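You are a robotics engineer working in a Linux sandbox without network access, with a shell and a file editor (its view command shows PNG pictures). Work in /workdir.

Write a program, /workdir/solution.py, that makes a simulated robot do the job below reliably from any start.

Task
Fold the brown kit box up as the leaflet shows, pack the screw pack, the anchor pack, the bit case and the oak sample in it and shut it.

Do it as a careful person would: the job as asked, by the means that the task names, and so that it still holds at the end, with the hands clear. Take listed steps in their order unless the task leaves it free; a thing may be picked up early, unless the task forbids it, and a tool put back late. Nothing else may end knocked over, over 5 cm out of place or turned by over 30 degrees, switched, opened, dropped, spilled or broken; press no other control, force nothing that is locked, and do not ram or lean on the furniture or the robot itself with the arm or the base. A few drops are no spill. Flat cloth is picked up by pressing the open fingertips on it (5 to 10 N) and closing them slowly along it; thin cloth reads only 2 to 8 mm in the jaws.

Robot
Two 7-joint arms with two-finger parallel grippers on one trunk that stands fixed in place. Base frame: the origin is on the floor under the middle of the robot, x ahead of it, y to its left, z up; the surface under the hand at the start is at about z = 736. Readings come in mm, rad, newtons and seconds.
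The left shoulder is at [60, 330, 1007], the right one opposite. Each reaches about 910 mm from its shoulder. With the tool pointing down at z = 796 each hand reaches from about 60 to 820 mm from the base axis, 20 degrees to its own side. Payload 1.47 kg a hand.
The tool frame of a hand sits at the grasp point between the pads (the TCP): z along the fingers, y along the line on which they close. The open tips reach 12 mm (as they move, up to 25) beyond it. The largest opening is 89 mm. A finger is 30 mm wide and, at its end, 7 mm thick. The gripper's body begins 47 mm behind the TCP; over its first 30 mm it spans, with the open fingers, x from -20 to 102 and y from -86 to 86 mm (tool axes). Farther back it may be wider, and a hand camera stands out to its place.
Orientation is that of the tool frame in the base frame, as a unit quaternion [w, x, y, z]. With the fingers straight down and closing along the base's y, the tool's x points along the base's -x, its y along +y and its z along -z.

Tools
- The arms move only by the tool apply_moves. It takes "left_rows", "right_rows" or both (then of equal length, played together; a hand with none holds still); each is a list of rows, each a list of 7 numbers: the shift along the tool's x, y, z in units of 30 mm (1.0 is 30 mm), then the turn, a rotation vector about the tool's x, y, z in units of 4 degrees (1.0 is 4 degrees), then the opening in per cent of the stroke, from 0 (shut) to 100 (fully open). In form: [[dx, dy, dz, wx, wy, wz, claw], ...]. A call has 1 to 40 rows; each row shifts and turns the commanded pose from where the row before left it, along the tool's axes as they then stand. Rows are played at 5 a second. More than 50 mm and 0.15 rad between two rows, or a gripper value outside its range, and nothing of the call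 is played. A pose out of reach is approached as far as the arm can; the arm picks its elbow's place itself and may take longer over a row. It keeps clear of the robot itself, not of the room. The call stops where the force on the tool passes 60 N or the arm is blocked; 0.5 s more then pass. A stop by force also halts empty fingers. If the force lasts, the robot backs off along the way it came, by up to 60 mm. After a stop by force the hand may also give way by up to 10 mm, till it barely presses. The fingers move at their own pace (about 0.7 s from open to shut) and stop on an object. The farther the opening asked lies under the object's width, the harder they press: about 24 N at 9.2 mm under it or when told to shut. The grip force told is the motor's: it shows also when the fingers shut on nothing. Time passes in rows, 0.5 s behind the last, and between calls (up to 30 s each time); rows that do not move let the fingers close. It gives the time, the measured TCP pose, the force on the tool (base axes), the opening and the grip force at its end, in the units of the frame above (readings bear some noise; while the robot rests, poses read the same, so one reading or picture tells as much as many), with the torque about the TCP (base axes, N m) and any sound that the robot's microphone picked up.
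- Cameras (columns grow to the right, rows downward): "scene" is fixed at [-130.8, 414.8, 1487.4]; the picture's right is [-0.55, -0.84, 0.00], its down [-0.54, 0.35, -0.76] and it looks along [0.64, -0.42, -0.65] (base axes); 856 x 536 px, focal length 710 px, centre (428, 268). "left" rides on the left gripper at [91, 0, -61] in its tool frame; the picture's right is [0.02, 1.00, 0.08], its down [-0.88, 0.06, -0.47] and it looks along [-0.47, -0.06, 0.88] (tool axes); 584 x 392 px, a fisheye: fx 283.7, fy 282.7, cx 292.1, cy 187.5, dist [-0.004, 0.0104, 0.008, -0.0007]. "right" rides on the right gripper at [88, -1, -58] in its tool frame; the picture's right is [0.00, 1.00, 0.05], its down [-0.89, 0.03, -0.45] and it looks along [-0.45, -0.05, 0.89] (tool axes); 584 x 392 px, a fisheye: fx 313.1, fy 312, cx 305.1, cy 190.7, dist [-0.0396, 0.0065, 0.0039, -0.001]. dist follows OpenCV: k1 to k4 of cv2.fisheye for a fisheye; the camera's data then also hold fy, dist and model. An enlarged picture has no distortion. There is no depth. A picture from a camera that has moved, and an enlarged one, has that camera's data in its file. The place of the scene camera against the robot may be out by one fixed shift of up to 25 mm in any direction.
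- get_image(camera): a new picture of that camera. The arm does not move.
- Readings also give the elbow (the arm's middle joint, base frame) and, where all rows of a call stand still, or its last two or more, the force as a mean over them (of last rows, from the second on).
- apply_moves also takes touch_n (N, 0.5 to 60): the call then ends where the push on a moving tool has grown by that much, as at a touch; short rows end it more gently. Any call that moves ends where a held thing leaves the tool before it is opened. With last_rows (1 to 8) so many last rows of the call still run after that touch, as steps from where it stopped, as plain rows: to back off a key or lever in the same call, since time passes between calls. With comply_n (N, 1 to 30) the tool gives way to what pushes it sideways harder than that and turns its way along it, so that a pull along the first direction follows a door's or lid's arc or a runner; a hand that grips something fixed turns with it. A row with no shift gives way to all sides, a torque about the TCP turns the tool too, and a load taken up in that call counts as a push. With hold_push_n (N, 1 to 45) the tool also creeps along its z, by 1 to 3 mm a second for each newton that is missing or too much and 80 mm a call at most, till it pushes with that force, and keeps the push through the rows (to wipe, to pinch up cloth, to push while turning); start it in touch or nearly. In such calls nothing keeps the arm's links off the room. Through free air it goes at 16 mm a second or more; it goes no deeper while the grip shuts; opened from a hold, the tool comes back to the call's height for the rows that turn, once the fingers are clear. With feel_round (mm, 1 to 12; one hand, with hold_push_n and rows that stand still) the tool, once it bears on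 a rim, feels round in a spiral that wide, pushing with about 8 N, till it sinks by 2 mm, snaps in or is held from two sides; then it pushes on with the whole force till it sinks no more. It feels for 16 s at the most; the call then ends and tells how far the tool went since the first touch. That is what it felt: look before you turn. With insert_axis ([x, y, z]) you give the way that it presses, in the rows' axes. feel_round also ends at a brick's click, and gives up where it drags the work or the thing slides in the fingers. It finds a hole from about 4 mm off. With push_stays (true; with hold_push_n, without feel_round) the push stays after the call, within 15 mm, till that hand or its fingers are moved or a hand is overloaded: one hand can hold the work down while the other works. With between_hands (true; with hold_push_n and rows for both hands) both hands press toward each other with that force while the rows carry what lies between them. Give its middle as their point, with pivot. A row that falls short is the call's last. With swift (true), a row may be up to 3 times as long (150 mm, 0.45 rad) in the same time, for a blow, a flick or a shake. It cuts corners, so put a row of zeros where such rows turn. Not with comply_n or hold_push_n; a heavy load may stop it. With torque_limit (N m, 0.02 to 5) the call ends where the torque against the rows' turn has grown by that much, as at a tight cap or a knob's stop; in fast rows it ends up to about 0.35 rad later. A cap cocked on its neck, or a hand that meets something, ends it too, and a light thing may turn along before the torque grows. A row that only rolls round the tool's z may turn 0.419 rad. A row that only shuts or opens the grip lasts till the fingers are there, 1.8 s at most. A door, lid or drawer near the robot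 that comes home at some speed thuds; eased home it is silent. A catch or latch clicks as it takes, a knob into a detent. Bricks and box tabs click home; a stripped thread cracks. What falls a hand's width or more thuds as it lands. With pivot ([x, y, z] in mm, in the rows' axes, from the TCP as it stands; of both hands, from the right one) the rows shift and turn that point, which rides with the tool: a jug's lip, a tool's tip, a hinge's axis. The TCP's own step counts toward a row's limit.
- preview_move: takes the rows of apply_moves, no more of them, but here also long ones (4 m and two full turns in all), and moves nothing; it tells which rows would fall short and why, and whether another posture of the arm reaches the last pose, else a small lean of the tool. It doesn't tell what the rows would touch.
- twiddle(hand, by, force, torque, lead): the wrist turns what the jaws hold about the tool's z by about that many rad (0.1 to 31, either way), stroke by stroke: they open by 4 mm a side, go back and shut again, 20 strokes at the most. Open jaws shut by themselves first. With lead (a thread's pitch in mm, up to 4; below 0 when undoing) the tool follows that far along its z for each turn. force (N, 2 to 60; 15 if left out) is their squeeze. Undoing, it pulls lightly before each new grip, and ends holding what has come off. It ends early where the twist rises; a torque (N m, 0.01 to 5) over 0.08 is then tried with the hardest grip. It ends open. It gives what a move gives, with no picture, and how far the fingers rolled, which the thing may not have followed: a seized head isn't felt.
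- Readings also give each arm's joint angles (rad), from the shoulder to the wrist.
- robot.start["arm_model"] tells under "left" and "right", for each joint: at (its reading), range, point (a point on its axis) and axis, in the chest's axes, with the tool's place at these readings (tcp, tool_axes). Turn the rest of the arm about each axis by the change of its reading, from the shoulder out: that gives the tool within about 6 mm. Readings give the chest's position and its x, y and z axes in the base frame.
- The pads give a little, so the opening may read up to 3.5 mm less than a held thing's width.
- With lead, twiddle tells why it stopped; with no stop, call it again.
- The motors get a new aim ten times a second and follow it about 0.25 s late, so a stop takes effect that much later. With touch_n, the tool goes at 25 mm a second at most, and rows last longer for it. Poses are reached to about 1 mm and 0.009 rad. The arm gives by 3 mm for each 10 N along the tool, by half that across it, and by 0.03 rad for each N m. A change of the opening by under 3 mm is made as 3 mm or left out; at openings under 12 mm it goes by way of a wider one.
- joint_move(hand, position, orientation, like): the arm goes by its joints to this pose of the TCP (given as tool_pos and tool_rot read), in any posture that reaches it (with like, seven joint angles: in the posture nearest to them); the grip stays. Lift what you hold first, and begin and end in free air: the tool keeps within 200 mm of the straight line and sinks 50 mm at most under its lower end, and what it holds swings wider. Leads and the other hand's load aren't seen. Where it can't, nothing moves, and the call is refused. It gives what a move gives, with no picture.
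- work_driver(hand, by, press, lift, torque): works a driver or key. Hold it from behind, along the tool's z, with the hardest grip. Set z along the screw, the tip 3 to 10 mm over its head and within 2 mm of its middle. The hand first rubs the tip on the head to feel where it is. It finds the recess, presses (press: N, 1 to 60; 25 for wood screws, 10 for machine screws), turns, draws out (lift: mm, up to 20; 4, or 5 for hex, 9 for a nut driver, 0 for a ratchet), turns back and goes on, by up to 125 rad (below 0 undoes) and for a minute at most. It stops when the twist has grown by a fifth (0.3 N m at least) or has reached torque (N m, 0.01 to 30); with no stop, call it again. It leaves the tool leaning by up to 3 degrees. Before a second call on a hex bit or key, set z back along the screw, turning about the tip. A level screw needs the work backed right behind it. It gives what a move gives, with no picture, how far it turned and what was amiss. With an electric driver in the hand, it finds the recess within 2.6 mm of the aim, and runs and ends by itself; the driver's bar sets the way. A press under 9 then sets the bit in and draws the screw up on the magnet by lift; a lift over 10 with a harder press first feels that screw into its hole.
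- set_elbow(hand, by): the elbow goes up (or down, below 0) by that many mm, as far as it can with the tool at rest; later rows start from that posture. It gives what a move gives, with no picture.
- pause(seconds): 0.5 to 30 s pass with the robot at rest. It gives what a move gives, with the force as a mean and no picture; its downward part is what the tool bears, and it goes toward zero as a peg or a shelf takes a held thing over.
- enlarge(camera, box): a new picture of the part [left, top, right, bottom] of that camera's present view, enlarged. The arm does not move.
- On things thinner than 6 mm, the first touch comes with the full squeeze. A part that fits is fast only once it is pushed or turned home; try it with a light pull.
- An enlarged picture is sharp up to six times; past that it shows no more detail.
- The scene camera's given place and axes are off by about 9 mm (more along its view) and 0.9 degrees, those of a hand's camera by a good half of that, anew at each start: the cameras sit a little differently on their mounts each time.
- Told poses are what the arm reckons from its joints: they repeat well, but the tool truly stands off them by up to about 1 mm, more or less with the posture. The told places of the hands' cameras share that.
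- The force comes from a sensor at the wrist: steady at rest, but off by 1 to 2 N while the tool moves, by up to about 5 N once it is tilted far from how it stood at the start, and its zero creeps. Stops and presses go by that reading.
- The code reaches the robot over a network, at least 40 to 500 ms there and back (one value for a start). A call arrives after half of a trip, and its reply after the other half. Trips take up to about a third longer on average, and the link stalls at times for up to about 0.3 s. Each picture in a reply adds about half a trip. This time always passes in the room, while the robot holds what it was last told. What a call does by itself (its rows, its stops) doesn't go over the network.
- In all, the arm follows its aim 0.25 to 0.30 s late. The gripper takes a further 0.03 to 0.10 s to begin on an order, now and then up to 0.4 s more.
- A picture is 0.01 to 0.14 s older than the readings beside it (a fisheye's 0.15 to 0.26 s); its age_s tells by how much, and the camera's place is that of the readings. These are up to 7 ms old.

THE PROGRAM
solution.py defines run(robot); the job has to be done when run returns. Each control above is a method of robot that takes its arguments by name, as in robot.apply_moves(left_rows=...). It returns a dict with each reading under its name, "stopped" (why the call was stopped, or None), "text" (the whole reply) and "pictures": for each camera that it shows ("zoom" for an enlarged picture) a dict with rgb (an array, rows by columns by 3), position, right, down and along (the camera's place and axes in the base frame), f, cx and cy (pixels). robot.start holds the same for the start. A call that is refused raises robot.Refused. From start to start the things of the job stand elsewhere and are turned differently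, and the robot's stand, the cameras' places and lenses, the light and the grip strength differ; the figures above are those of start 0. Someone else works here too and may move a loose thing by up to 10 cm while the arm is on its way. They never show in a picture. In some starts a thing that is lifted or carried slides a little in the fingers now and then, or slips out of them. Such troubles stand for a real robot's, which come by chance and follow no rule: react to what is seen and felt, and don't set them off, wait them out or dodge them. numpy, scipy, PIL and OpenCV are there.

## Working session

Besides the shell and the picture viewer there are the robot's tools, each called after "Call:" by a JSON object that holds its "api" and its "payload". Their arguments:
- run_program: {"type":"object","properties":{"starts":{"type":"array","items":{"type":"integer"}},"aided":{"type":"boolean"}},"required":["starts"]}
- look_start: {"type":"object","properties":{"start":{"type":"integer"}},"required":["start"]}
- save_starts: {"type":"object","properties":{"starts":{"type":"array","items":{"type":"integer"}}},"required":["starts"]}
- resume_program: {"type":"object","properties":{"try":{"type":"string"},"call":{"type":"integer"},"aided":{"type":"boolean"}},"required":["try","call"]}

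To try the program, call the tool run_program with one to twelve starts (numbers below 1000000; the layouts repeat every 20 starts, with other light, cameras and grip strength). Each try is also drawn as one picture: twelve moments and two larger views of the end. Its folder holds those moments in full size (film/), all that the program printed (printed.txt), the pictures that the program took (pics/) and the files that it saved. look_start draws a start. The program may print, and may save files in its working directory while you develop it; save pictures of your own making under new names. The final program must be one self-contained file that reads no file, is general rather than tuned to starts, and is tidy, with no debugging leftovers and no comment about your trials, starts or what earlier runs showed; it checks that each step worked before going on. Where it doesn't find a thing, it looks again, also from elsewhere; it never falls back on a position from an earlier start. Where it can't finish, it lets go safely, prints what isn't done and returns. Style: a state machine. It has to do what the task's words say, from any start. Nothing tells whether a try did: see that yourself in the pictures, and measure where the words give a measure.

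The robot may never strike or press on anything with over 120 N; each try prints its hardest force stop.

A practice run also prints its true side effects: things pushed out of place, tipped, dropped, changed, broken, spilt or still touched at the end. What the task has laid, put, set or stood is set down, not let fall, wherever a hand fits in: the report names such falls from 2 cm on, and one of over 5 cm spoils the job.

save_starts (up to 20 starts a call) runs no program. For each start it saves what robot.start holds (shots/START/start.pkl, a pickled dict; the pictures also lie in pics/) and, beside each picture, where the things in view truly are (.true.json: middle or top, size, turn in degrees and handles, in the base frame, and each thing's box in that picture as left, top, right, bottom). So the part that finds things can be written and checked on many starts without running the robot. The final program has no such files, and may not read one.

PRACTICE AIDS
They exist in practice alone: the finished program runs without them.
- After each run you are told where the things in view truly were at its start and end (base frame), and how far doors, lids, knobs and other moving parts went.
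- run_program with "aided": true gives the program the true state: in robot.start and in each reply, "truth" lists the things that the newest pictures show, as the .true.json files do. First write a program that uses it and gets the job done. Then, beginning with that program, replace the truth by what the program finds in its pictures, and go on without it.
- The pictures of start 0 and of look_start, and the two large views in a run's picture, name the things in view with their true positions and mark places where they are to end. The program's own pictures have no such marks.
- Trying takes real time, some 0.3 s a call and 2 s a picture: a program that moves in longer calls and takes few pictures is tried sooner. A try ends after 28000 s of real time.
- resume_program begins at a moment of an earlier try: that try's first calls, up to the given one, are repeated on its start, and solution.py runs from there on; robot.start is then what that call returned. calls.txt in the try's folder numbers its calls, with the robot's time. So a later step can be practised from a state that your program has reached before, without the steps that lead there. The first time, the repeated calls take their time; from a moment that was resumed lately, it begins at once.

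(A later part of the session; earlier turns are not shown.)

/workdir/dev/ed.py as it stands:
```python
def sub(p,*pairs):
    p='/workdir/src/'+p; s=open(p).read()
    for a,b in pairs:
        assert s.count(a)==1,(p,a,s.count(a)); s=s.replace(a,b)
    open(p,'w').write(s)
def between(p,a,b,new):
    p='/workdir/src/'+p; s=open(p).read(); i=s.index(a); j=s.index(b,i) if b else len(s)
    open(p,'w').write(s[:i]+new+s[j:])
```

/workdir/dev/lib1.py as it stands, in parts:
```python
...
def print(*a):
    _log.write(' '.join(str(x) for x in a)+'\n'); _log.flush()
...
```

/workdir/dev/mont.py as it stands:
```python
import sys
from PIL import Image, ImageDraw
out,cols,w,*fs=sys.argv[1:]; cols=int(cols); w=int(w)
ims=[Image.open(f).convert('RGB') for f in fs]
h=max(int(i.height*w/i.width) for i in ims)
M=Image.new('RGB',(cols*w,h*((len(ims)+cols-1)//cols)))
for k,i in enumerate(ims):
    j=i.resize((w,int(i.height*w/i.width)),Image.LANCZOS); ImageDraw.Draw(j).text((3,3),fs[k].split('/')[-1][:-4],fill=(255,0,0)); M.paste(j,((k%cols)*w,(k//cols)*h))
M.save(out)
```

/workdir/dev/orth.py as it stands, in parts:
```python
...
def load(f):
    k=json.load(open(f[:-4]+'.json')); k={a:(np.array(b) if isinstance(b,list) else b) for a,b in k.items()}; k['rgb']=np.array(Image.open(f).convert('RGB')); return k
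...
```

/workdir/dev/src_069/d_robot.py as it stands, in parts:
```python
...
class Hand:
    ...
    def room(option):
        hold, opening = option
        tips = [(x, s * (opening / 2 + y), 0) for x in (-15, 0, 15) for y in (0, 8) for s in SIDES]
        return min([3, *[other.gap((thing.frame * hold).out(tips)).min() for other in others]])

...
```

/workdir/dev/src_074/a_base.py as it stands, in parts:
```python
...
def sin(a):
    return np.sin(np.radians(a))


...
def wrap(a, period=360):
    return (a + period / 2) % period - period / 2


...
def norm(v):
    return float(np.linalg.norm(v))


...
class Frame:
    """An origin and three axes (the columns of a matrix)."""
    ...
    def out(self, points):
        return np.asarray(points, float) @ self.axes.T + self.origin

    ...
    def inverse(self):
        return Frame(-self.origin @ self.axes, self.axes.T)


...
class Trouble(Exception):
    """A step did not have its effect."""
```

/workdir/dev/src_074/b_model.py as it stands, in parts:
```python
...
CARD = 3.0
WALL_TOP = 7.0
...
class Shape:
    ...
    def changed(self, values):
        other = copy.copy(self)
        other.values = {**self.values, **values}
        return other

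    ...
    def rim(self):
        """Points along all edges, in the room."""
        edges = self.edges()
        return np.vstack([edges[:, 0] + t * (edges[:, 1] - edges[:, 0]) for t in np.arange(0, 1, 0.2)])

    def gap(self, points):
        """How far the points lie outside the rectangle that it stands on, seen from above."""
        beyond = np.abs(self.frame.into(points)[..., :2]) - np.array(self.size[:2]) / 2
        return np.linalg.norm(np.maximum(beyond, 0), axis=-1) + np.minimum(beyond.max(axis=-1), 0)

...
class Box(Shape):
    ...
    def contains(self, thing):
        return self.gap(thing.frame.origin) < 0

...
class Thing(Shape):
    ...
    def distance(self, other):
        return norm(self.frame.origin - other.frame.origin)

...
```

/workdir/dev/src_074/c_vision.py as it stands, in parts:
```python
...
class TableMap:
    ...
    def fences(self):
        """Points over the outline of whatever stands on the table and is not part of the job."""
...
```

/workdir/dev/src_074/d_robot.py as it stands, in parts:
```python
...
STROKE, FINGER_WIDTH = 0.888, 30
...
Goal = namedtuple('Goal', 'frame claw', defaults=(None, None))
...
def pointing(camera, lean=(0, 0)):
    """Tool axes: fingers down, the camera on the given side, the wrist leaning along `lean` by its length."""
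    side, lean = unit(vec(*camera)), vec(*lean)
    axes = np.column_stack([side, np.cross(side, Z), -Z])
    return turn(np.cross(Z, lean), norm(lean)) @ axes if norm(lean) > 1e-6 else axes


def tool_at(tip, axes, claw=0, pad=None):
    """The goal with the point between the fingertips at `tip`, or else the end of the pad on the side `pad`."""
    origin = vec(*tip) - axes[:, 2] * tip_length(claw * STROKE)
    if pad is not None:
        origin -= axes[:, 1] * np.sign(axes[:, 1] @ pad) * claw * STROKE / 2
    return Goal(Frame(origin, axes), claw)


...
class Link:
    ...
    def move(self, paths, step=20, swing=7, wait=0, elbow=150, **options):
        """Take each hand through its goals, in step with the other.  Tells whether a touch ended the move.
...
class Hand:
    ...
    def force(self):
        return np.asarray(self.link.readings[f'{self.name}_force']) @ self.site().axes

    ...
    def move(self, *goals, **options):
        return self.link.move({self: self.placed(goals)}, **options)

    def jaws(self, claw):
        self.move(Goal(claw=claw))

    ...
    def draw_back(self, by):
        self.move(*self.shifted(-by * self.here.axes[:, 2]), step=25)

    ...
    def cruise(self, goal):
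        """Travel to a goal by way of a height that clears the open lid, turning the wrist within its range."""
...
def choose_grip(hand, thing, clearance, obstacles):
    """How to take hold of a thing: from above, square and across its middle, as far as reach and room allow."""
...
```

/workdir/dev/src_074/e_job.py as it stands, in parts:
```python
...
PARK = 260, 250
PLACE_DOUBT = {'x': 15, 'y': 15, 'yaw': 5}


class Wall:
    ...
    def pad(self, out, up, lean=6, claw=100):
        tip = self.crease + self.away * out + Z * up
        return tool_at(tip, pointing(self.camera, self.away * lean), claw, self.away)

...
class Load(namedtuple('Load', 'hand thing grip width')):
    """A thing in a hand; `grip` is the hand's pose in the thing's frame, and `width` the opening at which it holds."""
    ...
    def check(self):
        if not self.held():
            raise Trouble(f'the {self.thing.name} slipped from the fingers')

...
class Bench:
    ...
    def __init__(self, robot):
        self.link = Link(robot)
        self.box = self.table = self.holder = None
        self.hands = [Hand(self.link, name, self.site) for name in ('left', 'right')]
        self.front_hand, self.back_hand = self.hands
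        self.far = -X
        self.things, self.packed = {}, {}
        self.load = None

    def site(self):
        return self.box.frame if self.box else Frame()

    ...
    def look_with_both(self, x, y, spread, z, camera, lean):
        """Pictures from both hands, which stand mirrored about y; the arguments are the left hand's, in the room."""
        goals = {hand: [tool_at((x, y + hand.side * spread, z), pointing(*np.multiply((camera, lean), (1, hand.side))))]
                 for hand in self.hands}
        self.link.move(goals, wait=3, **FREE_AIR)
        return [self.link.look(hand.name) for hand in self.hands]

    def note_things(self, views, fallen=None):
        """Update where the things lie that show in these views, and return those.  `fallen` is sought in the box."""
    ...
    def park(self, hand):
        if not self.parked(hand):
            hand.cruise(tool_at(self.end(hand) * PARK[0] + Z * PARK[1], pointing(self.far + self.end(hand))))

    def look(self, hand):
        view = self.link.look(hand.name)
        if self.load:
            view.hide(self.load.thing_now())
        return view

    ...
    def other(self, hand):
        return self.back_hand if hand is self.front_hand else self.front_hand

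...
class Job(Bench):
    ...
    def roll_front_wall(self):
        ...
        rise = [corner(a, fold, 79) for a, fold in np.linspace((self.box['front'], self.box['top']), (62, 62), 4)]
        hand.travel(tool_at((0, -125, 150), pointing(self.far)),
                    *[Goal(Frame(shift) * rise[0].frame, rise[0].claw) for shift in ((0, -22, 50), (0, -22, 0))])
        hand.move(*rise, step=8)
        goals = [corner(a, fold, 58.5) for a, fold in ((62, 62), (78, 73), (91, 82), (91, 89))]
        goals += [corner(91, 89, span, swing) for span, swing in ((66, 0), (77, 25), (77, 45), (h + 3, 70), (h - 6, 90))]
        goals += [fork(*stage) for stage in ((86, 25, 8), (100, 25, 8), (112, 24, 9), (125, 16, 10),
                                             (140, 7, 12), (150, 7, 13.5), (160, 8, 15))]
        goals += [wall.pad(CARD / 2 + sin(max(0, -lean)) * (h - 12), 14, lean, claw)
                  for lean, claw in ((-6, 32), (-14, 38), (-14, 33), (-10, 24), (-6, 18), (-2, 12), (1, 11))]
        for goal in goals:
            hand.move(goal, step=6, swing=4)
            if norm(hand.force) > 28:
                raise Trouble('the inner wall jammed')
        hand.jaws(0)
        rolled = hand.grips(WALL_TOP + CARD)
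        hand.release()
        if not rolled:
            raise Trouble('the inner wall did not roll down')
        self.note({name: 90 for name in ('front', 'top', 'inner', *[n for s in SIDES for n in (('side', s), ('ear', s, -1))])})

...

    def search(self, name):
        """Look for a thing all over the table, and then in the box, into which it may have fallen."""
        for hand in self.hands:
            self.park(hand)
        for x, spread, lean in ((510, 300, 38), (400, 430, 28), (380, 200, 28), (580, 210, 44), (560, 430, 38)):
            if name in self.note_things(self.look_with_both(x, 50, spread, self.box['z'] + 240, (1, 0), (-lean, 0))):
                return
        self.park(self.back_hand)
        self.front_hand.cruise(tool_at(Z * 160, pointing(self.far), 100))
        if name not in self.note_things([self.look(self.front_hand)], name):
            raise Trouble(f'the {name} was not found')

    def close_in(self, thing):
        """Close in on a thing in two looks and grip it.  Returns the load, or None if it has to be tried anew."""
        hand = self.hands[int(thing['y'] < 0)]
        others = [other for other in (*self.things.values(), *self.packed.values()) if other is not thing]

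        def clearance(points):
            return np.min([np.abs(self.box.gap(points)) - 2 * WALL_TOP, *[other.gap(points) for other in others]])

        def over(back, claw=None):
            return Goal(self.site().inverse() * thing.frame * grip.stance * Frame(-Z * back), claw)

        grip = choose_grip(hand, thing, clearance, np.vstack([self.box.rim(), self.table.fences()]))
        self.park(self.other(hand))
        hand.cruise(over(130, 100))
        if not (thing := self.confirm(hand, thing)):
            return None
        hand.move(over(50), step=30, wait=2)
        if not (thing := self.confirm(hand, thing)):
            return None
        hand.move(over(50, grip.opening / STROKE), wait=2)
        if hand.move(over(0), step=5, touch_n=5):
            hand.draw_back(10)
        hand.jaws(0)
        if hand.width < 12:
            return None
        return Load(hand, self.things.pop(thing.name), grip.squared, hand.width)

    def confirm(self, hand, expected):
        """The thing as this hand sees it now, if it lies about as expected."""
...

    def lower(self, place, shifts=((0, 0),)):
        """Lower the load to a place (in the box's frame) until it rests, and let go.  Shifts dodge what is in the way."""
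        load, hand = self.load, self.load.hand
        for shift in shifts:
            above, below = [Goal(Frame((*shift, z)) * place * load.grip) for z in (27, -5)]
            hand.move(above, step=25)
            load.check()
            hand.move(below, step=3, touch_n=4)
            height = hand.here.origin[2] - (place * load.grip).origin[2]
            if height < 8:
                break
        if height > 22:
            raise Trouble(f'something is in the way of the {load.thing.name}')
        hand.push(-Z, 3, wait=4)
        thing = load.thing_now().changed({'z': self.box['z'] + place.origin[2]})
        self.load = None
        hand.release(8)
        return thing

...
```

```bash
cd /workdir; ls runs/074_start314/pics | grep png | tail -12; ls runs/074_start317/pics | grep png | tail -8; cat dev/ds.py; cat dev/t6.py; sed -n '1,/^class Outline/p' src/c_vision.py
```

```text
074_left.png
075_right.png
080_left.png
087_left.png
088_right.png
093_left.png
098_left.png
099_right.png
106_left.png
112_left.png
113_right.png
118_left.png
812_left.png
814_left.png
819_left.png
820_right.png
825_left.png
826_right.png
832_left.png
834_left.png
"""data set of hand pictures with item truth: for rec in records(): rec.view, rec.box, rec.truth, rec.tag, rec.start, rec.kind"""
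import sys,glob,pickle,json,time,os
from types import SimpleNamespace as NS
from PIL import Image
for f in sorted(glob.glob('/workdir/src/[abcd]_*.py')): exec(open(f).read())
np.set_printoptions(precision=2,suppress=True,linewidth=200)
def true_thing(n,t,z): return Thing(n,dict(x=t['centre'][0],y=t['centre'][1],z=z,yaw=t['yaw'],length=t['size'][0],width=t['size'][1]))
def run_records(d):
    s=d.split('start')[1]; fits=sorted(glob.glob(d+'/fit*.pkl'))
    g,o,_,V,T=pickle.load(open(fits[2],'rb')); box=Box(o); z=box['z']; M={v[0]:v[2] for v in V}
    for f in fits[3:8]:
        for k,v in pickle.load(open(f,'rb'))[4].items(): T.setdefault(k,v)
    truth={n:true_thing(n,T[n],z) for n in THINGS if n in T}
    R=[NS(view=View(*v),box=box,truth=truth,tag=f'{s}s{i}',start=s,kind='survey') for i,v in enumerate(V)]
    if not os.path.exists(d+'/state_pack_screw.pkl'): return R
    box=Box(pickle.load(open(d+'/state_pack_screw.pkl','rb'))[1]); L=[]; st=None; now=dict(truth)
    for l in open(d+'/log.txt'):
        if l.startswith('=='): st=l.split()[1]
        elif 'get_image' in l: L.append((st,l.split()[1],l.split()[0],now))
        if st.startswith('pack') and l[0].isdigit() and l.split()[1] in('pick:35','pick:34','pick:36','pick:30'): now={k:v for k,v in now.items() if k[:3]!=st[5:8]}
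        for m in re.finditer(r' (scr|anc|bit|oak)\[(-?\d+) (-?\d+) (-?\d+)\](-?\d+)',l):
            n=[k for k in THINGS if k[:3]==m[1]][0]; p=np.array([int(m[i]) for i in(2,3,4)])
            if n in truth and p[2]<12 and (abs(p[0])>115 or abs(p[1])>90):
                q=box.frame.out(p); now={**now,n:truth[n].changed(dict(x=q[0],y=q[1],yaw=int(m[5])+box['yaw']))}
                if 'get_image' in l: L[-1]=(*L[-1][:3],now)
    P=sorted(glob.glob(d+'/pics/*.png'))[-44:]
    for p,(st,who,n,now) in zip(P[::-1],L[::-1]):
        if st.startswith('pack') and who.split(':')[0] in('pick','confirm','look_with_both'):
            c=p[:-4].split('_')[-1]; lens=json.load(open(p[:-3]+'json')); lens['rgb']=np.array(Image.open(p).convert('RGB'))
            v=View(c,lens,M[c])
            if all(norm(v.told.origin-r.view.told.origin)>15 or r.kind=='survey' for r in R):
                R.append(NS(view=v,box=box,truth=now,tag=f'{s}c{n}',start=s,kind={'pick:14':'near','pick:20':'close','confirm:2':'near'}.get(who,'search'),want=st[5:8]))
    return R
DIRS=sorted(glob.glob('/workdir/runs/062_*'))+[f'/workdir/runs/060_start{s}' for s in(203,204,209,215)]+sorted(glob.glob('/workdir/runs/064_*'))
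exec(open('/workdir/dev/ds.py').read())
from multiprocessing import Pool
cv2.setNumThreads(0)
def one(d):
    R=run_records(d); miss=[];false=[];ok=Counter();err=[];sv=Counter()
    for r in R:
        v=r.view
        for n in THINGS:
            T=[t for k,t in r.truth.items() if THINGS[k].tints==THINGS[n].tints]; F=spot_on_table(v,r.box,n)
            for f in F:
                if all(norm(f.frame.origin-t.frame.origin)>12 or abs(wrap(f['yaw']-t['yaw'],180))>10 for t in T): false.append(f"{r.tag[3:]}:{n[:3]}({f['x']:.0f},{f['y']:.0f})d{min([norm(f.frame.origin-t.frame.origin) for t in T]+[999]):.0f}c{f['clarity']:.2f}")
            for t in T:
                if t.name!=n: continue
                m=[f for f in F if norm(f.frame.origin-t.frame.origin)<12 and abs(wrap(f['yaw']-t['yaw'],180))<10]; c=v.cover(t.faces())>0
                if m:
                    ok[r.kind]+=1; sv[t.name[:3]]+=r.kind=='survey'; f=m[0]
                    err.append((r.tag,r.kind,n,*t.frame.into(f.frame.origin)[:2],wrap(f['yaw']-t['yaw'],180),f['length']-t['length'],f['width']-t['width'],f['clarity'],wrap(f['hue']),f['length'],f['width']))
                elif v.shows(v.project(t.rim()),8).all() and norm((t.frame.origin-v.frame.origin)[:2])<(v.frame.origin[2]-t['z']) and (v.light[c]>DARK).mean()>.9 and not v.cover(r.box.faces())[c].any(): miss.append(f'{r.tag[3:]}{r.kind[0]}:{t.name[:3]}')
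    return f"{d[-3:]} ok{sum(ok.values())} sv{[sv[n[:3]] for n in THINGS]} MISS {' '.join(miss)} FALSE {' '.join(false)}",err
E=[]
for l,e in Pool(2).imap(one,[d for d in DIRS if len(sys.argv)<2 or d[-3:] in sys.argv]): print(l[:200]); E+=e
pickle.dump(E,open('/workdir/dev/t6.pkl','wb'))
for k in ('survey','near','close'):
    for n in THINGS:
        a=np.array([e[3:] for e in E if e[1]==k and e[2]==n])
        if len(a): print(k,n[:3],len(a),'rms',np.sqrt((a[:,:5]**2).mean(0)),'max',abs(a[:,:5]).max(0),'clar',np.percentile(a[:,5],(0,10,50)),'hue',np.percentile(a[:,6],(0,10,50,90,100)).round())
# ---------------------------------------------------------------- seeing

DARK = 70


class View:
    """One picture.  `mount` corrects its camera's told place: a turn (rad) and a shift, in the camera's axes."""

    def __init__(self, camera, picture, mount):
        self.camera, self.lens, self.mount = camera, picture, mount
        self.told = Frame(picture['position'], np.column_stack([picture[k] for k in ('right', 'down', 'along')]))
        self.rgb = np.asarray(picture['rgb'], np.float32)
        soft = cv2.GaussianBlur(self.rgb, (0, 0), 0.7) + 12
        self.log = np.log(soft)
        self.light = soft.max(axis=2)

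    @property
    def frame(self):
        return self.told * Frame(self.mount[3:], cv2.Rodrigues(self.mount[:3])[0])

    def tone(self, hue):
        return self.log @ hue.astype(np.float32)

    def project(self, points):
        lens = self.lens
        x, y, z = np.moveaxis(self.frame.into(points), -1, 0)
        if lens.get('model') == 'fisheye':
            r = np.hypot(x, y) + 1e-9
            angle = np.minimum(np.arctan2(r, z), 1.7)
            scale = angle * np.polyval([*lens['dist'][::-1], 1], angle ** 2) / r
        else:
            scale = 1 / np.maximum(z, 20)
        return np.stack([lens['cx'] + lens['f'] * x * scale, lens['cy'] + lens.get('fy', lens['f']) * y * scale], -1)

    def shows(self, pixels, margin=3):
        rows, columns = self.light.shape
        inside = np.all((pixels > margin) & (pixels < np.array([columns, rows]) - 1 - margin), axis=-1)
        off_centre = np.hypot(pixels[..., 0] - self.lens['cx'], pixels[..., 1] - self.lens['cy'])
        return inside & (off_centre < 0.97 * self.lens['f'])

    def cover(self, outlines):
        """The pixels inside any of these closed outlines in the room."""
        mask = np.zeros(self.light.shape, np.uint8)
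        steps = np.arange(8)[None, :, None] / 8
        for corners in outlines:
            rim = corners[:, None] + steps * (np.roll(corners, -1, 0) - corners)[:, None]
            cv2.fillPoly(mask, [np.round(self.project(rim.reshape(-1, 3)) * 8).astype(np.int32)], 1, shift=3)
        return mask

    def hide(self, shape):
        """Treat what this shape covers like the dark fingers, as out of sight."""
        self.light[grow(self.cover(shape.faces()), 10) > 0] = 0

    def hue_of(self, shape):
        """The hue angle of the most colourful quarter of what the shape covers."""
        colours = self.rgb[self.cover(shape.faces()[-1:]) > 0]
        vivid = colours[np.argsort(-np.ptp(colours, axis=1))[:len(colours) // 4 + 1]].mean(axis=0)
        return float(cv2.cvtColor(vivid[None, None], cv2.COLOR_RGB2HSV)[0, 0, 0])

    def level(self, shape):
        """The picture scaled from 0 for the table's hue to 1 for the shape's."""
        mask, tone = self.cover(shape.faces()), self.tone(shape.hue)
        ring = (grow(mask, 20) > mask) & (self.light > DARK)
        inside = (mask > 0) & (self.light > DARK + 25)
        if ring.sum() < 100 or inside.sum() < 100:
            return np.zeros_like(tone)
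        table, own = np.percentile(tone[ring], 25), np.median(tone[inside])
        return np.clip((tone - table) / max(own - table, 0.1), 0, 1).astype(np.float32)


def grow(mask, cells):
    """The mask widened by so many cells, or narrowed if they are negative."""
    return (cv2.dilate if cells > 0 else cv2.erode)(mask.astype(np.uint8), np.ones((2 * abs(cells) + 1,) * 2))


def sample(image, pixels):
    pixels = pixels.astype(np.float32)
    return cv2.remap(image, pixels[..., 0], pixels[..., 1], cv2.INTER_LINEAR, borderMode=cv2.BORDER_REPLICATE)


def edge_points(edges, index, along, face):
    start, end, half = np.moveaxis(edges[index], 1, 0)
    return start + (end - start) * along[:, None] + half * face[:, None]


class Outline:
```

```bash
cd /workdir && python3 dev/mont.py /tmp/m1.png 2 584 runs/074_start314/pics/112_left.png runs/074_start314/pics/118_left.png runs/074_start317/pics/832_left.png runs/074_start317/pics/834_left.png
```

```text
(no output)
```

View /tmp/m1.png

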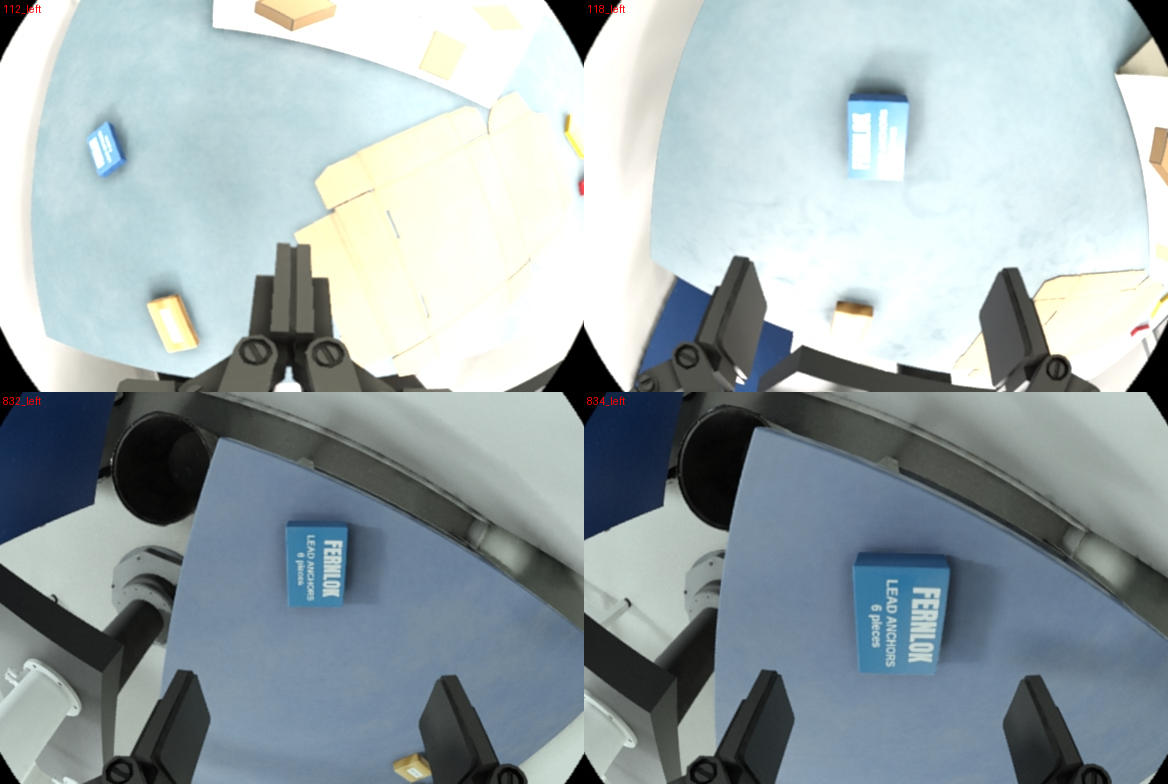

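```bash
cd /workdir && cat > /tmp/e1.py <<'EOF'
exec(open('dev/ed.py').read())
s=open('src/e_job.py').read()
a=s.index('    def search(self, name):'); b=s.index('    def lower(self, place')
new='''    def search(self, name):
        """Look for a thing all over the table, and then in the box, into which it may have fallen."""
        for hand in self.hands:
            self.park(hand)
        for _ in SEARCH_VIEWS:
            x, spread, lean = SEARCH_VIEWS[self.searched[name] % len(SEARCH_VIEWS)]
            self.searched[name] += 1
            if name in self.note_things(self.look_with_both(x, 50, spread, self.box['z'] + 240, (1, 0), (-lean, 0))):
                return
        self.park(self.back_hand)
        self.front_hand.cruise(tool_at(Z * 160, pointing(self.far), 100))
        if name not in self.note_things([self.look(self.front_hand)], name):
            raise Trouble(f'the {name} was not found')

    def close_in(self, name):
        """Close in on a thing in two looks and grip it.  Returns the load, or None if it has to be tried anew."""
        just_seen = name not in self.things
        if just_seen:
            self.search(name)
        thing = self.things[name]
        hand, fallen = self.hands[int(thing['y'] < 0)], name if self.box.contains(thing) else None
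        others = [other for other in (*self.things.values(), *self.packed.values()) if other is not thing]

        def clearance(points):
            return np.min([np.abs(self.box.gap(points)) - 2 * WALL_TOP, *[other.gap(points) for other in others]])

        def over(back, claw=None):
            return Goal(self.site().inverse() * thing.frame * grip.stance * Frame(-Z * back), claw)

        grip = choose_grip(hand, thing, clearance, np.vstack([self.box.rim(), self.table.fences()]))
        self.park(self.other(hand))
        hand.cruise(over(130, 100))
        for back in (130, 50):
            hand.move(over(back), step=30, wait=2)
            if seen := self.note_things([self.look(hand)], fallen).get(name):
                turned = wrap(seen['yaw'] - thing['yaw'], 180)
                if abs(turned) > 15 or seen.distance(thing) > 25:
                    return None
                thing, just_seen = seen.changed({'yaw': thing['yaw'] + turned}), True
        if not just_seen:
            del self.things[name]
            return None
        hand.move(over(50, grip.opening / STROKE), wait=2)
        if hand.move(over(0), step=5, touch_n=5):
            hand.draw_back(10)
        hand.jaws(0)
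        return Load(hand, self.things.pop(name), grip.squared, hand.width) if hand.width > 12 else None

    def pick(self, name):
        """Lift a thing, unless it has fallen into the box where the fingers have no room."""
        for _ in range(5):
            try:
                self.load = self.close_in(name)
            except Trouble:
                self.things.pop(name, None)
                raise
            if self.load:
                self.load.hand.draw_back(50)
                self.load.check()
                return
        if name not in self.things or not self.box.contains(self.things[name]):
            raise Trouble(f'the {name} could not be gripped')

'''
s=s[:a]+new+s[b:]
s=s.replace("PLACE_DOUBT = {'x': 15, 'y': 15, 'yaw': 5}\n","PLACE_DOUBT = {'x': 15, 'y': 15, 'yaw': 5}\nSEARCH_VIEWS = (510, 300, 38), (400, 430, 28), (380, 200, 28), (580, 210, 44), (560, 430, 38)\n")
s=s.replace("        self.things, self.packed = {}, {}\n","        self.things, self.packed, self.searched = {}, {}, Counter()\n")
open('src/e_job.py','w').write(s)
EOF
python3 /tmp/e1.py
awk '/== roll_front_wall/{n++} n>=1' runs/074_start300/log.txt | cut -c1-170 | head -120
```

```text
== roll_front_wall call 243 t 513 E[0 1 -1]-0 fw=44 iw=0 lbe=89 lfe=78 ls=74 rbe=90 rfe=80 rs=74 wt=46
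244 let_go:2 B [5.8 47.6 47.2] f[0 -1 0] w32 E[1 1 -1]-0 
245 let_go:2 B [-0. 125.5 149.6] f[0 -1 0] w0 E[1 1 -1]-0 
246 grip_wall:3 B [106.3 9.6 115.1] f[0 0 0] w58 E[1 1 -1]-0 
247 grip_wall:4 B [106.2 7.4 16.4] f[0 0 0] w18 rs=77 E[-4 1 -1]-1 
248 grip_wall:5 B [106.3 7.8 16.9] f[0 0 0] w3 rfe=87 rs=90 E[0 0 -1]-0 
249 roll_front_wall:7 B [105.4 6.9 16.7] f[1 -2 7] w3 E[-1 -1 -1]-0 
250 locate:2 get_image E[-1 -1 -1]-0 
251 locate:4 F [0.3 -124.3 149.8] f[-1 0 0] w0 E[-1 0 -1]-0 
252 locate:5 get_image E[-1 0 -1]-0 
 fit share 0.59 sp 0.49 at [449.6 30. 181.6] e++=88 e-+=89 e+-=82 e--=84 s+=92 s-=74 front=45 top=44
253 roll_front_wall:25 F [1.2 -124.2 150. ] f[0 0 1] w0 E[0 1 -1]-1 
254 roll_front_wall:25 F [-0.1 -125.5 150.3] f[-1 1 1] w0 E[0 0 -1]-1 
255 roll_front_wall:25 F [-37.6 -132.6 129.2] f[0 0 0] w37 E[0 1 -1]-1 
256 roll_front_wall:25 F [-77.7 -143.5 114.4] f[0 0 1] w74 E[0 1 -1]-1 
257 roll_front_wall:25 F [-93.1 -147.2 61.2] f[0 0 1] w87 E[0 1 -1]-1 
258 roll_front_wall:27 F [-93.1 -87.6 63.7] f[0 -1 1] w87 fw=59 iw=3 wt=60 E[0 2 -1]-1 
259 roll_front_wall:35 F [-83.9 -90.2 63. ] f[-2 -1 3] w70 lfe=86 ls=87 E[1 2 -1]-1 
260 roll_front_wall:35 F [-81.9 -62.2 58.9] f[-2 -1 2] w65 fw=72 iw=5 lfe=89 ls=92 rfe=89 wt=73 E[1 4 -1]-1 
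261 roll_front_wall:35 F [-83.1 -46.2 52.9] f[-1 -1 1] w60 fw=82 iw=7 wt=83 E[0 5 -1]-2 
262 roll_front_wall:35 F [-83.7 -45.4 50.6] f[0 0 3] w60 ls=90 wt=89 E[0 5 -1]-2 
263 roll_front_wall:35 F [-84.1 -53.3 50.4] f[0 0 5] w68 fw=84 ls=88 E[0 4 -1]-1 
264 roll_front_wall:35 F [-78.8 -68.1 49.8] f[0 0 4] w79 wt=87 E[0 3 -1]-1 
265 roll_front_wall:35 F [-68.3 -76.5 50.2] f[-1 0 3] w79 E[0 3 -1]-1 
266 roll_front_wall:35 F [-47.2 -70.4 50.3] f[-2 0 3] w58 E[1 3 -1]-1 
267 roll_front_wall:35 F [-36.1 -63. 50.2] f[-3 -1 3] w51 fw=86 lfe=92 wt=84 E[1 3 -1]-1 
268 roll_front_wall:35 F [-34.9 -54. 47.8] f[0 -2 2] w57 fw=90 lfe=96 wt=78 E[0 4 -1]-1 
269 roll_front_wall:35 F [-35.7 -54.9 38.7] f[1 -1 4] w57 iw=9 ls=90 wt=90 E[0 4 -1]-2 
270 roll_front_wall:35 F [-35.6 -54.8 31.5] f[3 0 7] w54 iw=14 lfe=93 wt=98 E[0 4 -1]-2 
271 roll_front_wall:35 F [-35.9 -58.3 27.4] f[3 1 8] w45 iw=31 E[-1 4 -1]-2 
272 roll_front_wall:35 F [-36.7 -63.4 23.9] f[3 1 8] w35 iw=51 lfe=91 E[-1 4 -1]-1 
273 roll_front_wall:35 F [-37.6 -66.4 21.7] f[1 2 8] w29 iw=56 E[-1 4 -1]-1 
274 roll_front_wall:35 F [-36.7 -67.8 20.5] f[-1 4 8] w22 iw=59 E[-1 1 -1]-1 
275 roll_front_wall:35 F [-36.8 -68. 15.8] f[1 5 14] w29 E[-1 1 -1]-1 
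276 roll_front_wall:35 F [-36.6 -69.7 14.4] f[1 7 20] w41 iw=62 wt=96 E[-1 0 -1]0 
277 roll_front_wall:35 F [-36.5 -72.3 14.4] f[2 12 22] w40 iw=64 E[-1 -3 -1]0 
278 roll_front_wall:35 F [-36.3 -75.7 17.2] f[5 11 32] w29 iw=70 wt=90 E[-1 -4 -1]0 
!! TROUBLE roll_front_wall the inner wall jammed
279 withdraw:10 F [-32.2 -86.9 92.5] f[0 1 0] w20 fw=52 iw=46 lfe=79 ls=79 rfe=87 wt=57 E[-1 0 -1]-1 
280 withdraw:10 F [-36. -76.1 129.5] f[0 0 0] w20 E[-1 2 -1]-1 
281 release:2 B [105.8 7.5 6.7] f[0 -1 5] w28 rfe=80 rs=78 E[-4 2 -1]0 
282 draw_back:1 B [107.2 38.3 67.7] f[0 -1 0] w27 E[-4 3 -1]0 
283 withdraw:10 B [106.5 38. 130.4] f[0 0 0] w27 E[-4 3 -1]0 
== roll_front_wall call 283 t 583 E[-4 3 -1]0 fw=52 iw=46 lbe=89 lfe=79 ls=79 rbe=90 rfe=80 rs=78 wt=57
284 grip_wall:3 B [106. 9.4 115.2] f[0 0 0] w58 E[-4 3 -1]0 
285 grip_wall:4 B [106.6 8.4 16. ] f[0 0 0] w18 E[-4 3 -1]0 
286 grip_wall:5 B [106.6 8.8 16.7] f[0 0 0] w3 rfe=88 rs=90 E[1 3 -1]0 
287 roll_front_wall:7 B [105.3 8.2 16.4] f[2 0 13] w3 E[0 2 -1]0 
288 locate:2 get_image E[0 2 -1]0 
289 locate:4 F [-16.9 -100.7 139.6] f[0 0 0] w11 E[1 3 -1]0 
290 locate:4 F [-0.3 -124.4 150.4] f[0 0 0] w0 E[1 3 -1]0 
291 locate:5 get_image E[1 3 -1]0 
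 fit share 0.67 sp 0.43 at [449.7 34.4 182.1] e++=88 e-+=88 e+-=82 e--=82 s+=90 s-=80 front=58 top=97
292 roll_front_wall:25 F [-0.4 -122.6 149.7] f[0 0 0] w0 E[1 7 -1]-0 
293 roll_front_wall:25 F [0.5 -125.5 149.9] f[0 0 0] w0 E[1 7 -1]-0 
294 roll_front_wall:25 F [-38.5 -112.6 125.6] f[0 1 0] w36 E[1 7 -1]-0 
295 roll_front_wall:25 F [-78.5 -101.9 109. ] f[0 1 0] w71 E[1 7 -1]-0 
296 roll_front_wall:25 F [-93.8 -99. 54.8] f[0 0 1] w82 E[0 8 -1]-0 
297 roll_front_wall:27 F [-91.9 -87.1 62.1] f[0 1 1] w86 E[1 8 -1]-0 
298 roll_front_wall:35 F [-83.3 -89.9 63.2] f[-1 0 1] w71 lfe=84 ls=86 E[2 7 -1]-0 
299 roll_front_wall:35 F [-85.7 -68.5 59.7] f[-3 -6 1] w68 lfe=89 ls=92 E[-2 20 -1]-5 
300 roll_front_wall:35 F [-86.8 -48.2 53.4] f[-9 -8 0] w62 fw=50 iw=49 rs=92 wt=62 E[3 30 -1]-10 
301 roll_front_wall:35 F [-85.4 -47. 51.7] f[-12 -9 0] w62 fw=48 iw=52 wt=65 E[4 31 -1]-10 t1 
302 roll_front_wall:35 F [-79.2 -48.4 50. ] f[-4 -5 2] w66 fw=55 ls=90 E[4 26 -1]-8 
303 roll_front_wall:35 F [-75.6 -62.4 50. ] f[1 2 4] w77 fw=60 rs=90 E[0 8 -1]-0 
304 roll_front_wall:35 F [-71.5 -77.2 51.4] f[-5 0 5] w78 fw=56 iw=56 rfe=90 wt=63 E[5 -3 -1]5 
305 roll_front_wall:35 F [-63.5 -80.1 58.1] f[-25 -10 9] w62 fw=78 iw=30 lfe=91 ls=83 E[23 -12 -1]12 
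!! TROUBLE roll_front_wall the inner wall jammed
306 withdraw:10 F [-54.8 -78.5 119.8] f[-16 -8 -3] w60 bw=5 iw=40 lfe=88 ls=85 rlw=3 rs=92 wt=46 E[11 -15 -1]12 t17 
307 release:2 B [109. 13.7 10.7] f[3 1 5] w41 wt=49 E[14 -10 -1]12 t18 
308 draw_back:1 B [110.8 44.3 69.9] f[3 2 -1] w40 bw=1 fw=75 ls=82 rlw=1 wt=53 E[30 0 33]21 t10 
309 withdraw:10 B [110.9 44.5 130. ] f[4 2 -1] w40 el47 fw=83 iw=47 lfe=97 wt=49 E[42 1 35]23 t22 
== roll_front_wall call 309 t 635 E[42 1 35]23 t22 bw=1 fw=83 iw=47 lbe=89 lfe=97 ls=82 rbe=90 rfe=90 rlw=1 rs=92 wt=49
310 grip_wall:3 B [111. 11.3 113.2] f[13 7 0] w61 iw=45 lfe=105 E[45 -19 38]15 t16 
311 grip_wall:4 B [106.2 9.8 15.6] f[13 8 -3] w20 bw=6 fw=85 iw=36 lfe=89 lid=3 ls=86 rlw=4 wt=37 E[7 -21 -1]16 t16 
312 grip_wall:5 B [106.6 9. 15.8] f[16 9 0] w16 E[6 -22 -1]16 t16 
!! TROUBLE roll_front_wall a wall of the box was not gripped
313 withdraw:10 F [-57. -79.6 129.3] f[-16 -9 2] w60 E[5 -23 1]16 t17 
314 release:2 B [101.8 8.9 18.8] f[7 5 0] w42 E[12 -20 0]15 t16 
315 draw_back:1 B [103. 37.9 81.8] f[6 4 -2] w42 bw=-1 fw=82 ls=81 rlw=1 wt=48 E[24 -8 42]25 t9 
316 withdraw:10 B [103.4 38.6 130.6] f[8 5 0] w42 el52 fw=86 iw=48 lfe=93 wt=45 E[34 -7 42]26 t19 
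== roll_front_wall call 316 t 645 E[34 -7 42]26 t19 bw=-1 fw=86 iw=48 lbe=89 lfe=93 lid=3 ls=81 rbe=90 rfe=90 rlw=1 rs=92 wt=45
317 grip_wall:3 B [109.9 11.3 111.8] f[3 1 0] w58 fw=82 iw=40 lfe=88 wt=50 E[41 -21 39]18 t16 
318 grip_wall:3 B [107.8 10.6 114.6] f[5 2 -1] w58 E[39 -22 40]18 t16 
319 grip_wall:4 B [101. 6.8 19.5] f[0 -1 0] w18 el-45 fw=52 iw=37 lfe=78 ls=78 rfe=81 rs=82 wt=47 E[-2 -13 -1]11 
320 grip_wall:5 B [100.9 7.1 20.1] f[0 0 0] w3 fw=50 rfe=86 rs=89 E[-5 10 0]-1 
321 roll_front_wall:7 B [99.3 5.7 19.6] f[1 2 9] w3 el-47 E[-7 7 -1]-0 
322 locate:2 get_image E[-7 8 -1]-0 
323 locate:4 F [-30.8 -96.6 135. ] f[0 0 0] w33 E[-6 8 -1]-1 
324 locate:4 F [-7. -117.7 145.2] f[0 0 1] w8 E[-7 8 -1]-0 
325 locate:4 F [0.5 -124.6 149.9] f[0 0 0] w0 E[-7 8 -1]-1 
326 locate:5 get_image E[-7 8 -1]-1 
 fit share 0.61 sp 0.35 at [457.3 34. 181.6] e++=88 e-+=88 e+-=78 e--=82 s+=88 s-=79 front=57 top=80
327 roll_front_wall:25 F [4.4 -124.8 150.1] f[0 0 0] w0 E[1 7 -1]-1 
328 roll_front_wall:25 F [-0.6 -125.3 150.3] f[0 0 0] w0 E[1 7 -1]0 
329 roll_front_wall:25 F [-38.1 -115.3 127.2] f[0 0 0] w36 E[0 6 -1]-1 
330 roll_front_wall:25 F [-78.5 -109. 112. ] f[-1 0 0] w72 E[0 6 -1]-1 
331 roll_front_wall:25 F [-93.4 -106.5 58.6] f[0 0 0] w85 E[1 7 -1]-1 
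332 roll_front_wall:27 F [-92.9 -87.1 63. ] f[0 0 1] w88 E[0 7 -1]-1 
333 roll_front_wall:35 F [-83.4 -89.9 63.6] f[-1 1 1] w71 lfe=86 ls=88 E[-1 5 -1]0 
334 roll_front_wall:35 F [-83.1 -63.3 58.5] f[-1 0 1] w65 fw=55 iw=43 ls=90 wt=56 E[1 7 -1]-1 
335 roll_front_wall:35 F [-83.5 -46.8 52.7] f[-1 -2 1] w62 fw=61 iw=49 ls=88 rfe=88 wt=63 E[1 8 -1]-1 
336 roll_front_wall:35 F [-82.6 -43.9 51.1] f[-1 0 1] w60 iw=51 lfe=88 ls=90 wt=65 E[1 8 -1]-1 
337 roll_front_wall:35 F [-82.3 -52.6 49.9] f[2 1 3] w66 fw=63 E[0 7 -1]0 
338 roll_front_wall:35 F [-79.8 -68.2 50. ] f[3 0 3] w79 iw=53 wt=63 E[0 6 -1]0 
339 roll_front_wall:35 F [-72.4 -78. 52.1] f[-6 0 2] w79 el51 E[3 2 -1]2 
340 roll_front_wall:35 F [-71.4 -78.5 58. ] f[-7 0 2] w68 el50 fw=71 iw=48 ls=85 rs=91 wt=59 E[9 -2 -1]4 t1 
341 roll_front_wall:35 F [-59.2 -75.1 60.1] f[-20 -5 10] w61 el48 iw=44 ls=83 wt=57 E[14 1 -1]3 
342 roll_front_wall:35 F [-19.5 -57. 40.2] f[-2 0 2] w50 fw=81 iw=54 ls=87 wt=61 E[4 7 -1]0 
!! TROUBLE roll_front_wall the left hand fell 19 mm short
343 withdraw:10 F [-18.9 -57. 128.9] f[0 0 0] w50 fw=52 iw=45 lfe=78 ls=78 rs=89 wt=57 E[1 9 -1]0 
344 release:2 B [109. 7.7 9.6] f[0 0 0] w27 el-52 rfe=80 rs=78 E[-2 8 -1]0 
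345 draw_back:1 B [109.7 36.9 72.7] f[0 0 0] w27 E[-2 8 -1]0 
346 withdraw:10 B [108.9 36.9 131.3] f[0 0 0] w27 el61 E[-2 8 -1]0 
== END call 346 t 697 E[-2 8 -1]0 bw=-1 fw=52 iw=45 lbe=89 lfe=78 lid=3 ls=78 rbe=90 rfe=80 rlw=1 rs=78 wt=57
```

```bash
cd /workdir && cat > dev/t15.py <<'EOF'
import glob,re,pickle,sys,numpy as np
for d in sorted(sum([glob.glob(f'runs/{p}*') for p in sys.argv[1:]],[])):
    try: L=open(d+'/log.txt').read().split('== roll_front_wall')[1].split('\n==')[0].split('\n')
    except IndexError: continue
    b=pickle.load(open(d+'/state_roll_front_wall.pkl','rb'))[1]
    A={k:int(v) for k,v in re.findall(r'(\w+)=(-?\d+)',L[0])}; out=[]
    for l in L[1:]:
        if l.startswith(' fit'): continue
        A.update({k:int(v) for k,v in re.findall(r'(\w+)=(-?\d+)',l)})
        m=re.search(r'roll_front_wall:3\d F \[(.*?)\] f\[(.*?)\] w(\d+).*E\[(.*?)\]',l)
        if m: out.append((np.linalg.norm([int(x) for x in m[2].split()]),A['iw'],A['wt'],A['fw'],int(m[4].split()[1])))
    o=out[13:23]
    print(d[5:8],d[-3:],f"h{b['h']:.1f} d{b['d']:.0f}",'Ey',out[12][4],'f',' '.join(f'{x[0]:2.0f}' for x in o),'| sum',' '.join(f'{x[1]+x[2]+x[3]-90:3d}' for x in o[:7]),'| fw',' '.join(f'{x[3]}' for x in o[2:7:2]))
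EOF
python3 dev/t15.py 069 070 074; sed -n '/^class Box/,/^THINGS/p' src/b_model.py | head -70
```

```text
069 241 h52.7 d158 Ey -2 f  6  1  4  6  6  4  4  3  5  2 | sum 122 126 137 146 158 159 160 | fw 90 90 90
069 245 h48.1 d163 Ey 1 f  7  8  7  2  3  2  2  8  8  7 | sum 111 124 139 145 145 156 156 | fw 90 90 90
069 248 h49.2 d153 Ey 0 f  7  2  2  4  6  8  5  3  0  3 | sum 135 145 145 155 157 157 159 | fw 90 90 90
069 250 h45.3 d144 Ey 1 f 10  8  7  4  7  8  6  4  1  2 | sum 126 139 148 158 155 157 158 | fw 90 90 90
069 251 h45.0 d150 Ey -1 f  5  5  4  4  6  5  5  3  4  2 | sum 137 144 155 155 155 156 161 | fw 90 90 90
069 252 h48.3 d142 Ey 2 f  8  9  7  7  6  4  8  8  5  0 | sum 110 124 140 148 158 156 158 | fw 91 91 89
069 253 h52.9 d169 Ey 1 f  1  4  6  2  4  6 14 20 18  3 | sum 138 138 146 159 159 159 159 | fw 90 90 90
069 254 h50.7 d154 Ey 1 f  3  4  5  6  8 10 11  7  2  3 | sum 136 136 147 156 158 156 159 | fw 90 90 90
069 257 h45.1 d149 Ey 0 f  1  3  2  4  8  9  8  4  2  4 | sum 141 139 143 152 154 157 157 | fw 91 89 89
069 258 h46.6 d153 Ey 1 f  2  3  4  2  2  4 10  9  8  4 | sum 142 138 143 154 154 150 155 | fw 88 88 88
070 260 h53.8 d158 Ey 0 f  5  6  6  8 16 18 17 15 11  2 | sum 137 147 158 158 158 158 163 | fw 90 90 90
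070 262 h44.5 d165 Ey 1 f  5  9  2  2  4  6 11 14 17 17 | sum 144 144 148 146 151 151 155 | fw 90 88 88
070 263 h45.0 d169 Ey 0 f  1  3  4  5  5  6  6  5  4  4 | sum 138 138 144 154 154 156 157 | fw 91 89 89
070 264 h49.5 d148 Ey 1 f  8  7  7  7  6  8 11  8  5  4 | sum 123 133 144 156 156 158 158 | fw 90 90 90
070 266 h48.3 d148 Ey 1 f 11  4  5  1  2  7  8  8  4  1 | sum 151 149 149 158 158 155 160 | fw 90 90 90
070 267 h46.5 d159 Ey -1 f  6  5  5  4  8  9  6  4  1  3 | sum 138 144 153 153 155 158 166 | fw 90 90 90
070 269 h47.2 d151 Ey 0 f  7  7  8  6  5  8  6  3  3  2 | sum 124 139 148 158 156 156 161 | fw 90 90 90
070 275 h49.5 d157 Ey 1 f  1  3  2  4  1  2  4  7  9  7 | sum 136 136 146 146 160 157 157 | fw 90 90 90
070 276 h52.5 d153 Ey 1 f  6  5  5  3  6  5  3  3  1  1 | sum 140 150 158 160 161 166 173 | fw 90 90 90
070 279 h50.3 d165 Ey 0 f  6  6  1  5  2  3  5  7 10  6 | sum 120 135 145 145 156 159 156 | fw 89 89 89
074 300 h53.6 d158 Ey 4 f  9  8  9 15 21 25 34 | sum 149 154 157 157 158 160 160 | fw 90 90 90
074 304 h49.6 d149 Ey 1 f  5  2  3  1  3  4  9 10  9  5 | sum 140 146 146 157 157 157 157 | fw 88 88 88
074 305 h48.3 d163 Ey 1 f  8  4  6  2  4  2  4  8 10  8 | sum 122 132 134 143 143 157 157 | fw 90 90 90
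074 306 h48.6 d148 Ey 0 f  2  4  4  3  8  7 10  7  3  3 | sum 119 119 140 145 157 157 158 | fw 90 90 90
074 307 h46.3 d158 Ey 1 f  2  3  5  7  5  7  6  3  2  2 | sum 137 137 144 156 156 157 158 | fw 90 90 90
074 311 h45.1 d150 Ey 0 f  6  5  5  7  8  7  4  3  3  1 | sum 139 145 157 155 155 155 165 | fw 91 89 89
074 312 h48.5 d142 Ey 2 f  9  8  7  4  7  9  5  1  4  3 | sum 140 149 155 155 155 159 170 | fw 89 89 89
074 316 h52.4 d153 Ey 0 f  1  4  8  1  1  4  8  2  3  1 | sum 138 138 150 159 159 159 159 | fw 90 90 90
074 317 h44.9 d149 Ey 0 f 10 15  1  8  4  5  7  3  2  2 | sum 153 155 155 155 157 157 158 | fw 90 90 90
class Box(Shape):
    """The kit box: x, y, z, yaw, its size w, d, h, and each panel's fold angle under the panel's name."""

    @property
    def size(self):
        return self['w'], self['d'], self['h']

    def contains(self, thing):
        return self.gap(thing.frame.origin) < 0

    def panels(self):
        placed = {}
        for name, (parent, crease, away, corners) in blank_panels(*self.size).items():
            frame = placed[parent][0] if parent else self.frame
            if self[name]:
                frame = frame * about(vec(*crease, CARD / 2), vec(away[1], -away[0]), self[name])
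            placed[name] = frame, np.array([(x, y, CARD / 2) for x, y in corners])
        return placed


# A thing's usual size and hue, and the bearings between which its tint lies against the table's.
Looks = namedtuple('Looks', 'length width hue tints')
THINGS = {
```

```bash
cd /workdir && cat > /tmp/e2.py <<'EOF'
exec(open('dev/ed.py').read())
sub('e_job.py',("""        goals += [wall.pad(CARD / 2 + sin(max(0, -lean)) * (h - 12), 14, lean, claw)
                  for lean, claw in ((-6, 32), (-14, 38), (-14, 33), (-10, 24), (-6, 18), (-2, 12), (1, 11))]
        for goal in goals:
            hand.move(goal, step=6, swing=4)
            if norm(hand.force) > 28:
                raise Trouble('the inner wall jammed')
""","""        for goal in goals:
            hand.move(goal, step=6, swing=4)
            if norm(hand.force) > 28:
                raise Trouble('the inner wall jammed')
        # The tabs slide over the floor only as long as the hand does not bear down on them.
        height = 14
        for lean, claw in ((-6, 32), (-14, 38), (-14, 33), (-10, 24), (-6, 18), (-2, 12), (1, 11)):
            hand.move(wall.pad(CARD / 2 + sin(max(0, -lean)) * (h - 12), height, lean, claw), step=6, swing=4)
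            height = min(h - 22, height + max(0, hand.force[2] - 10) / 3)
"""))
EOF
python3 /tmp/e2.py; dev/b retry from=074_start300:roll_front_wall stop=raise_back_wall
```

```text
resume runs/074_start300 call 243
```

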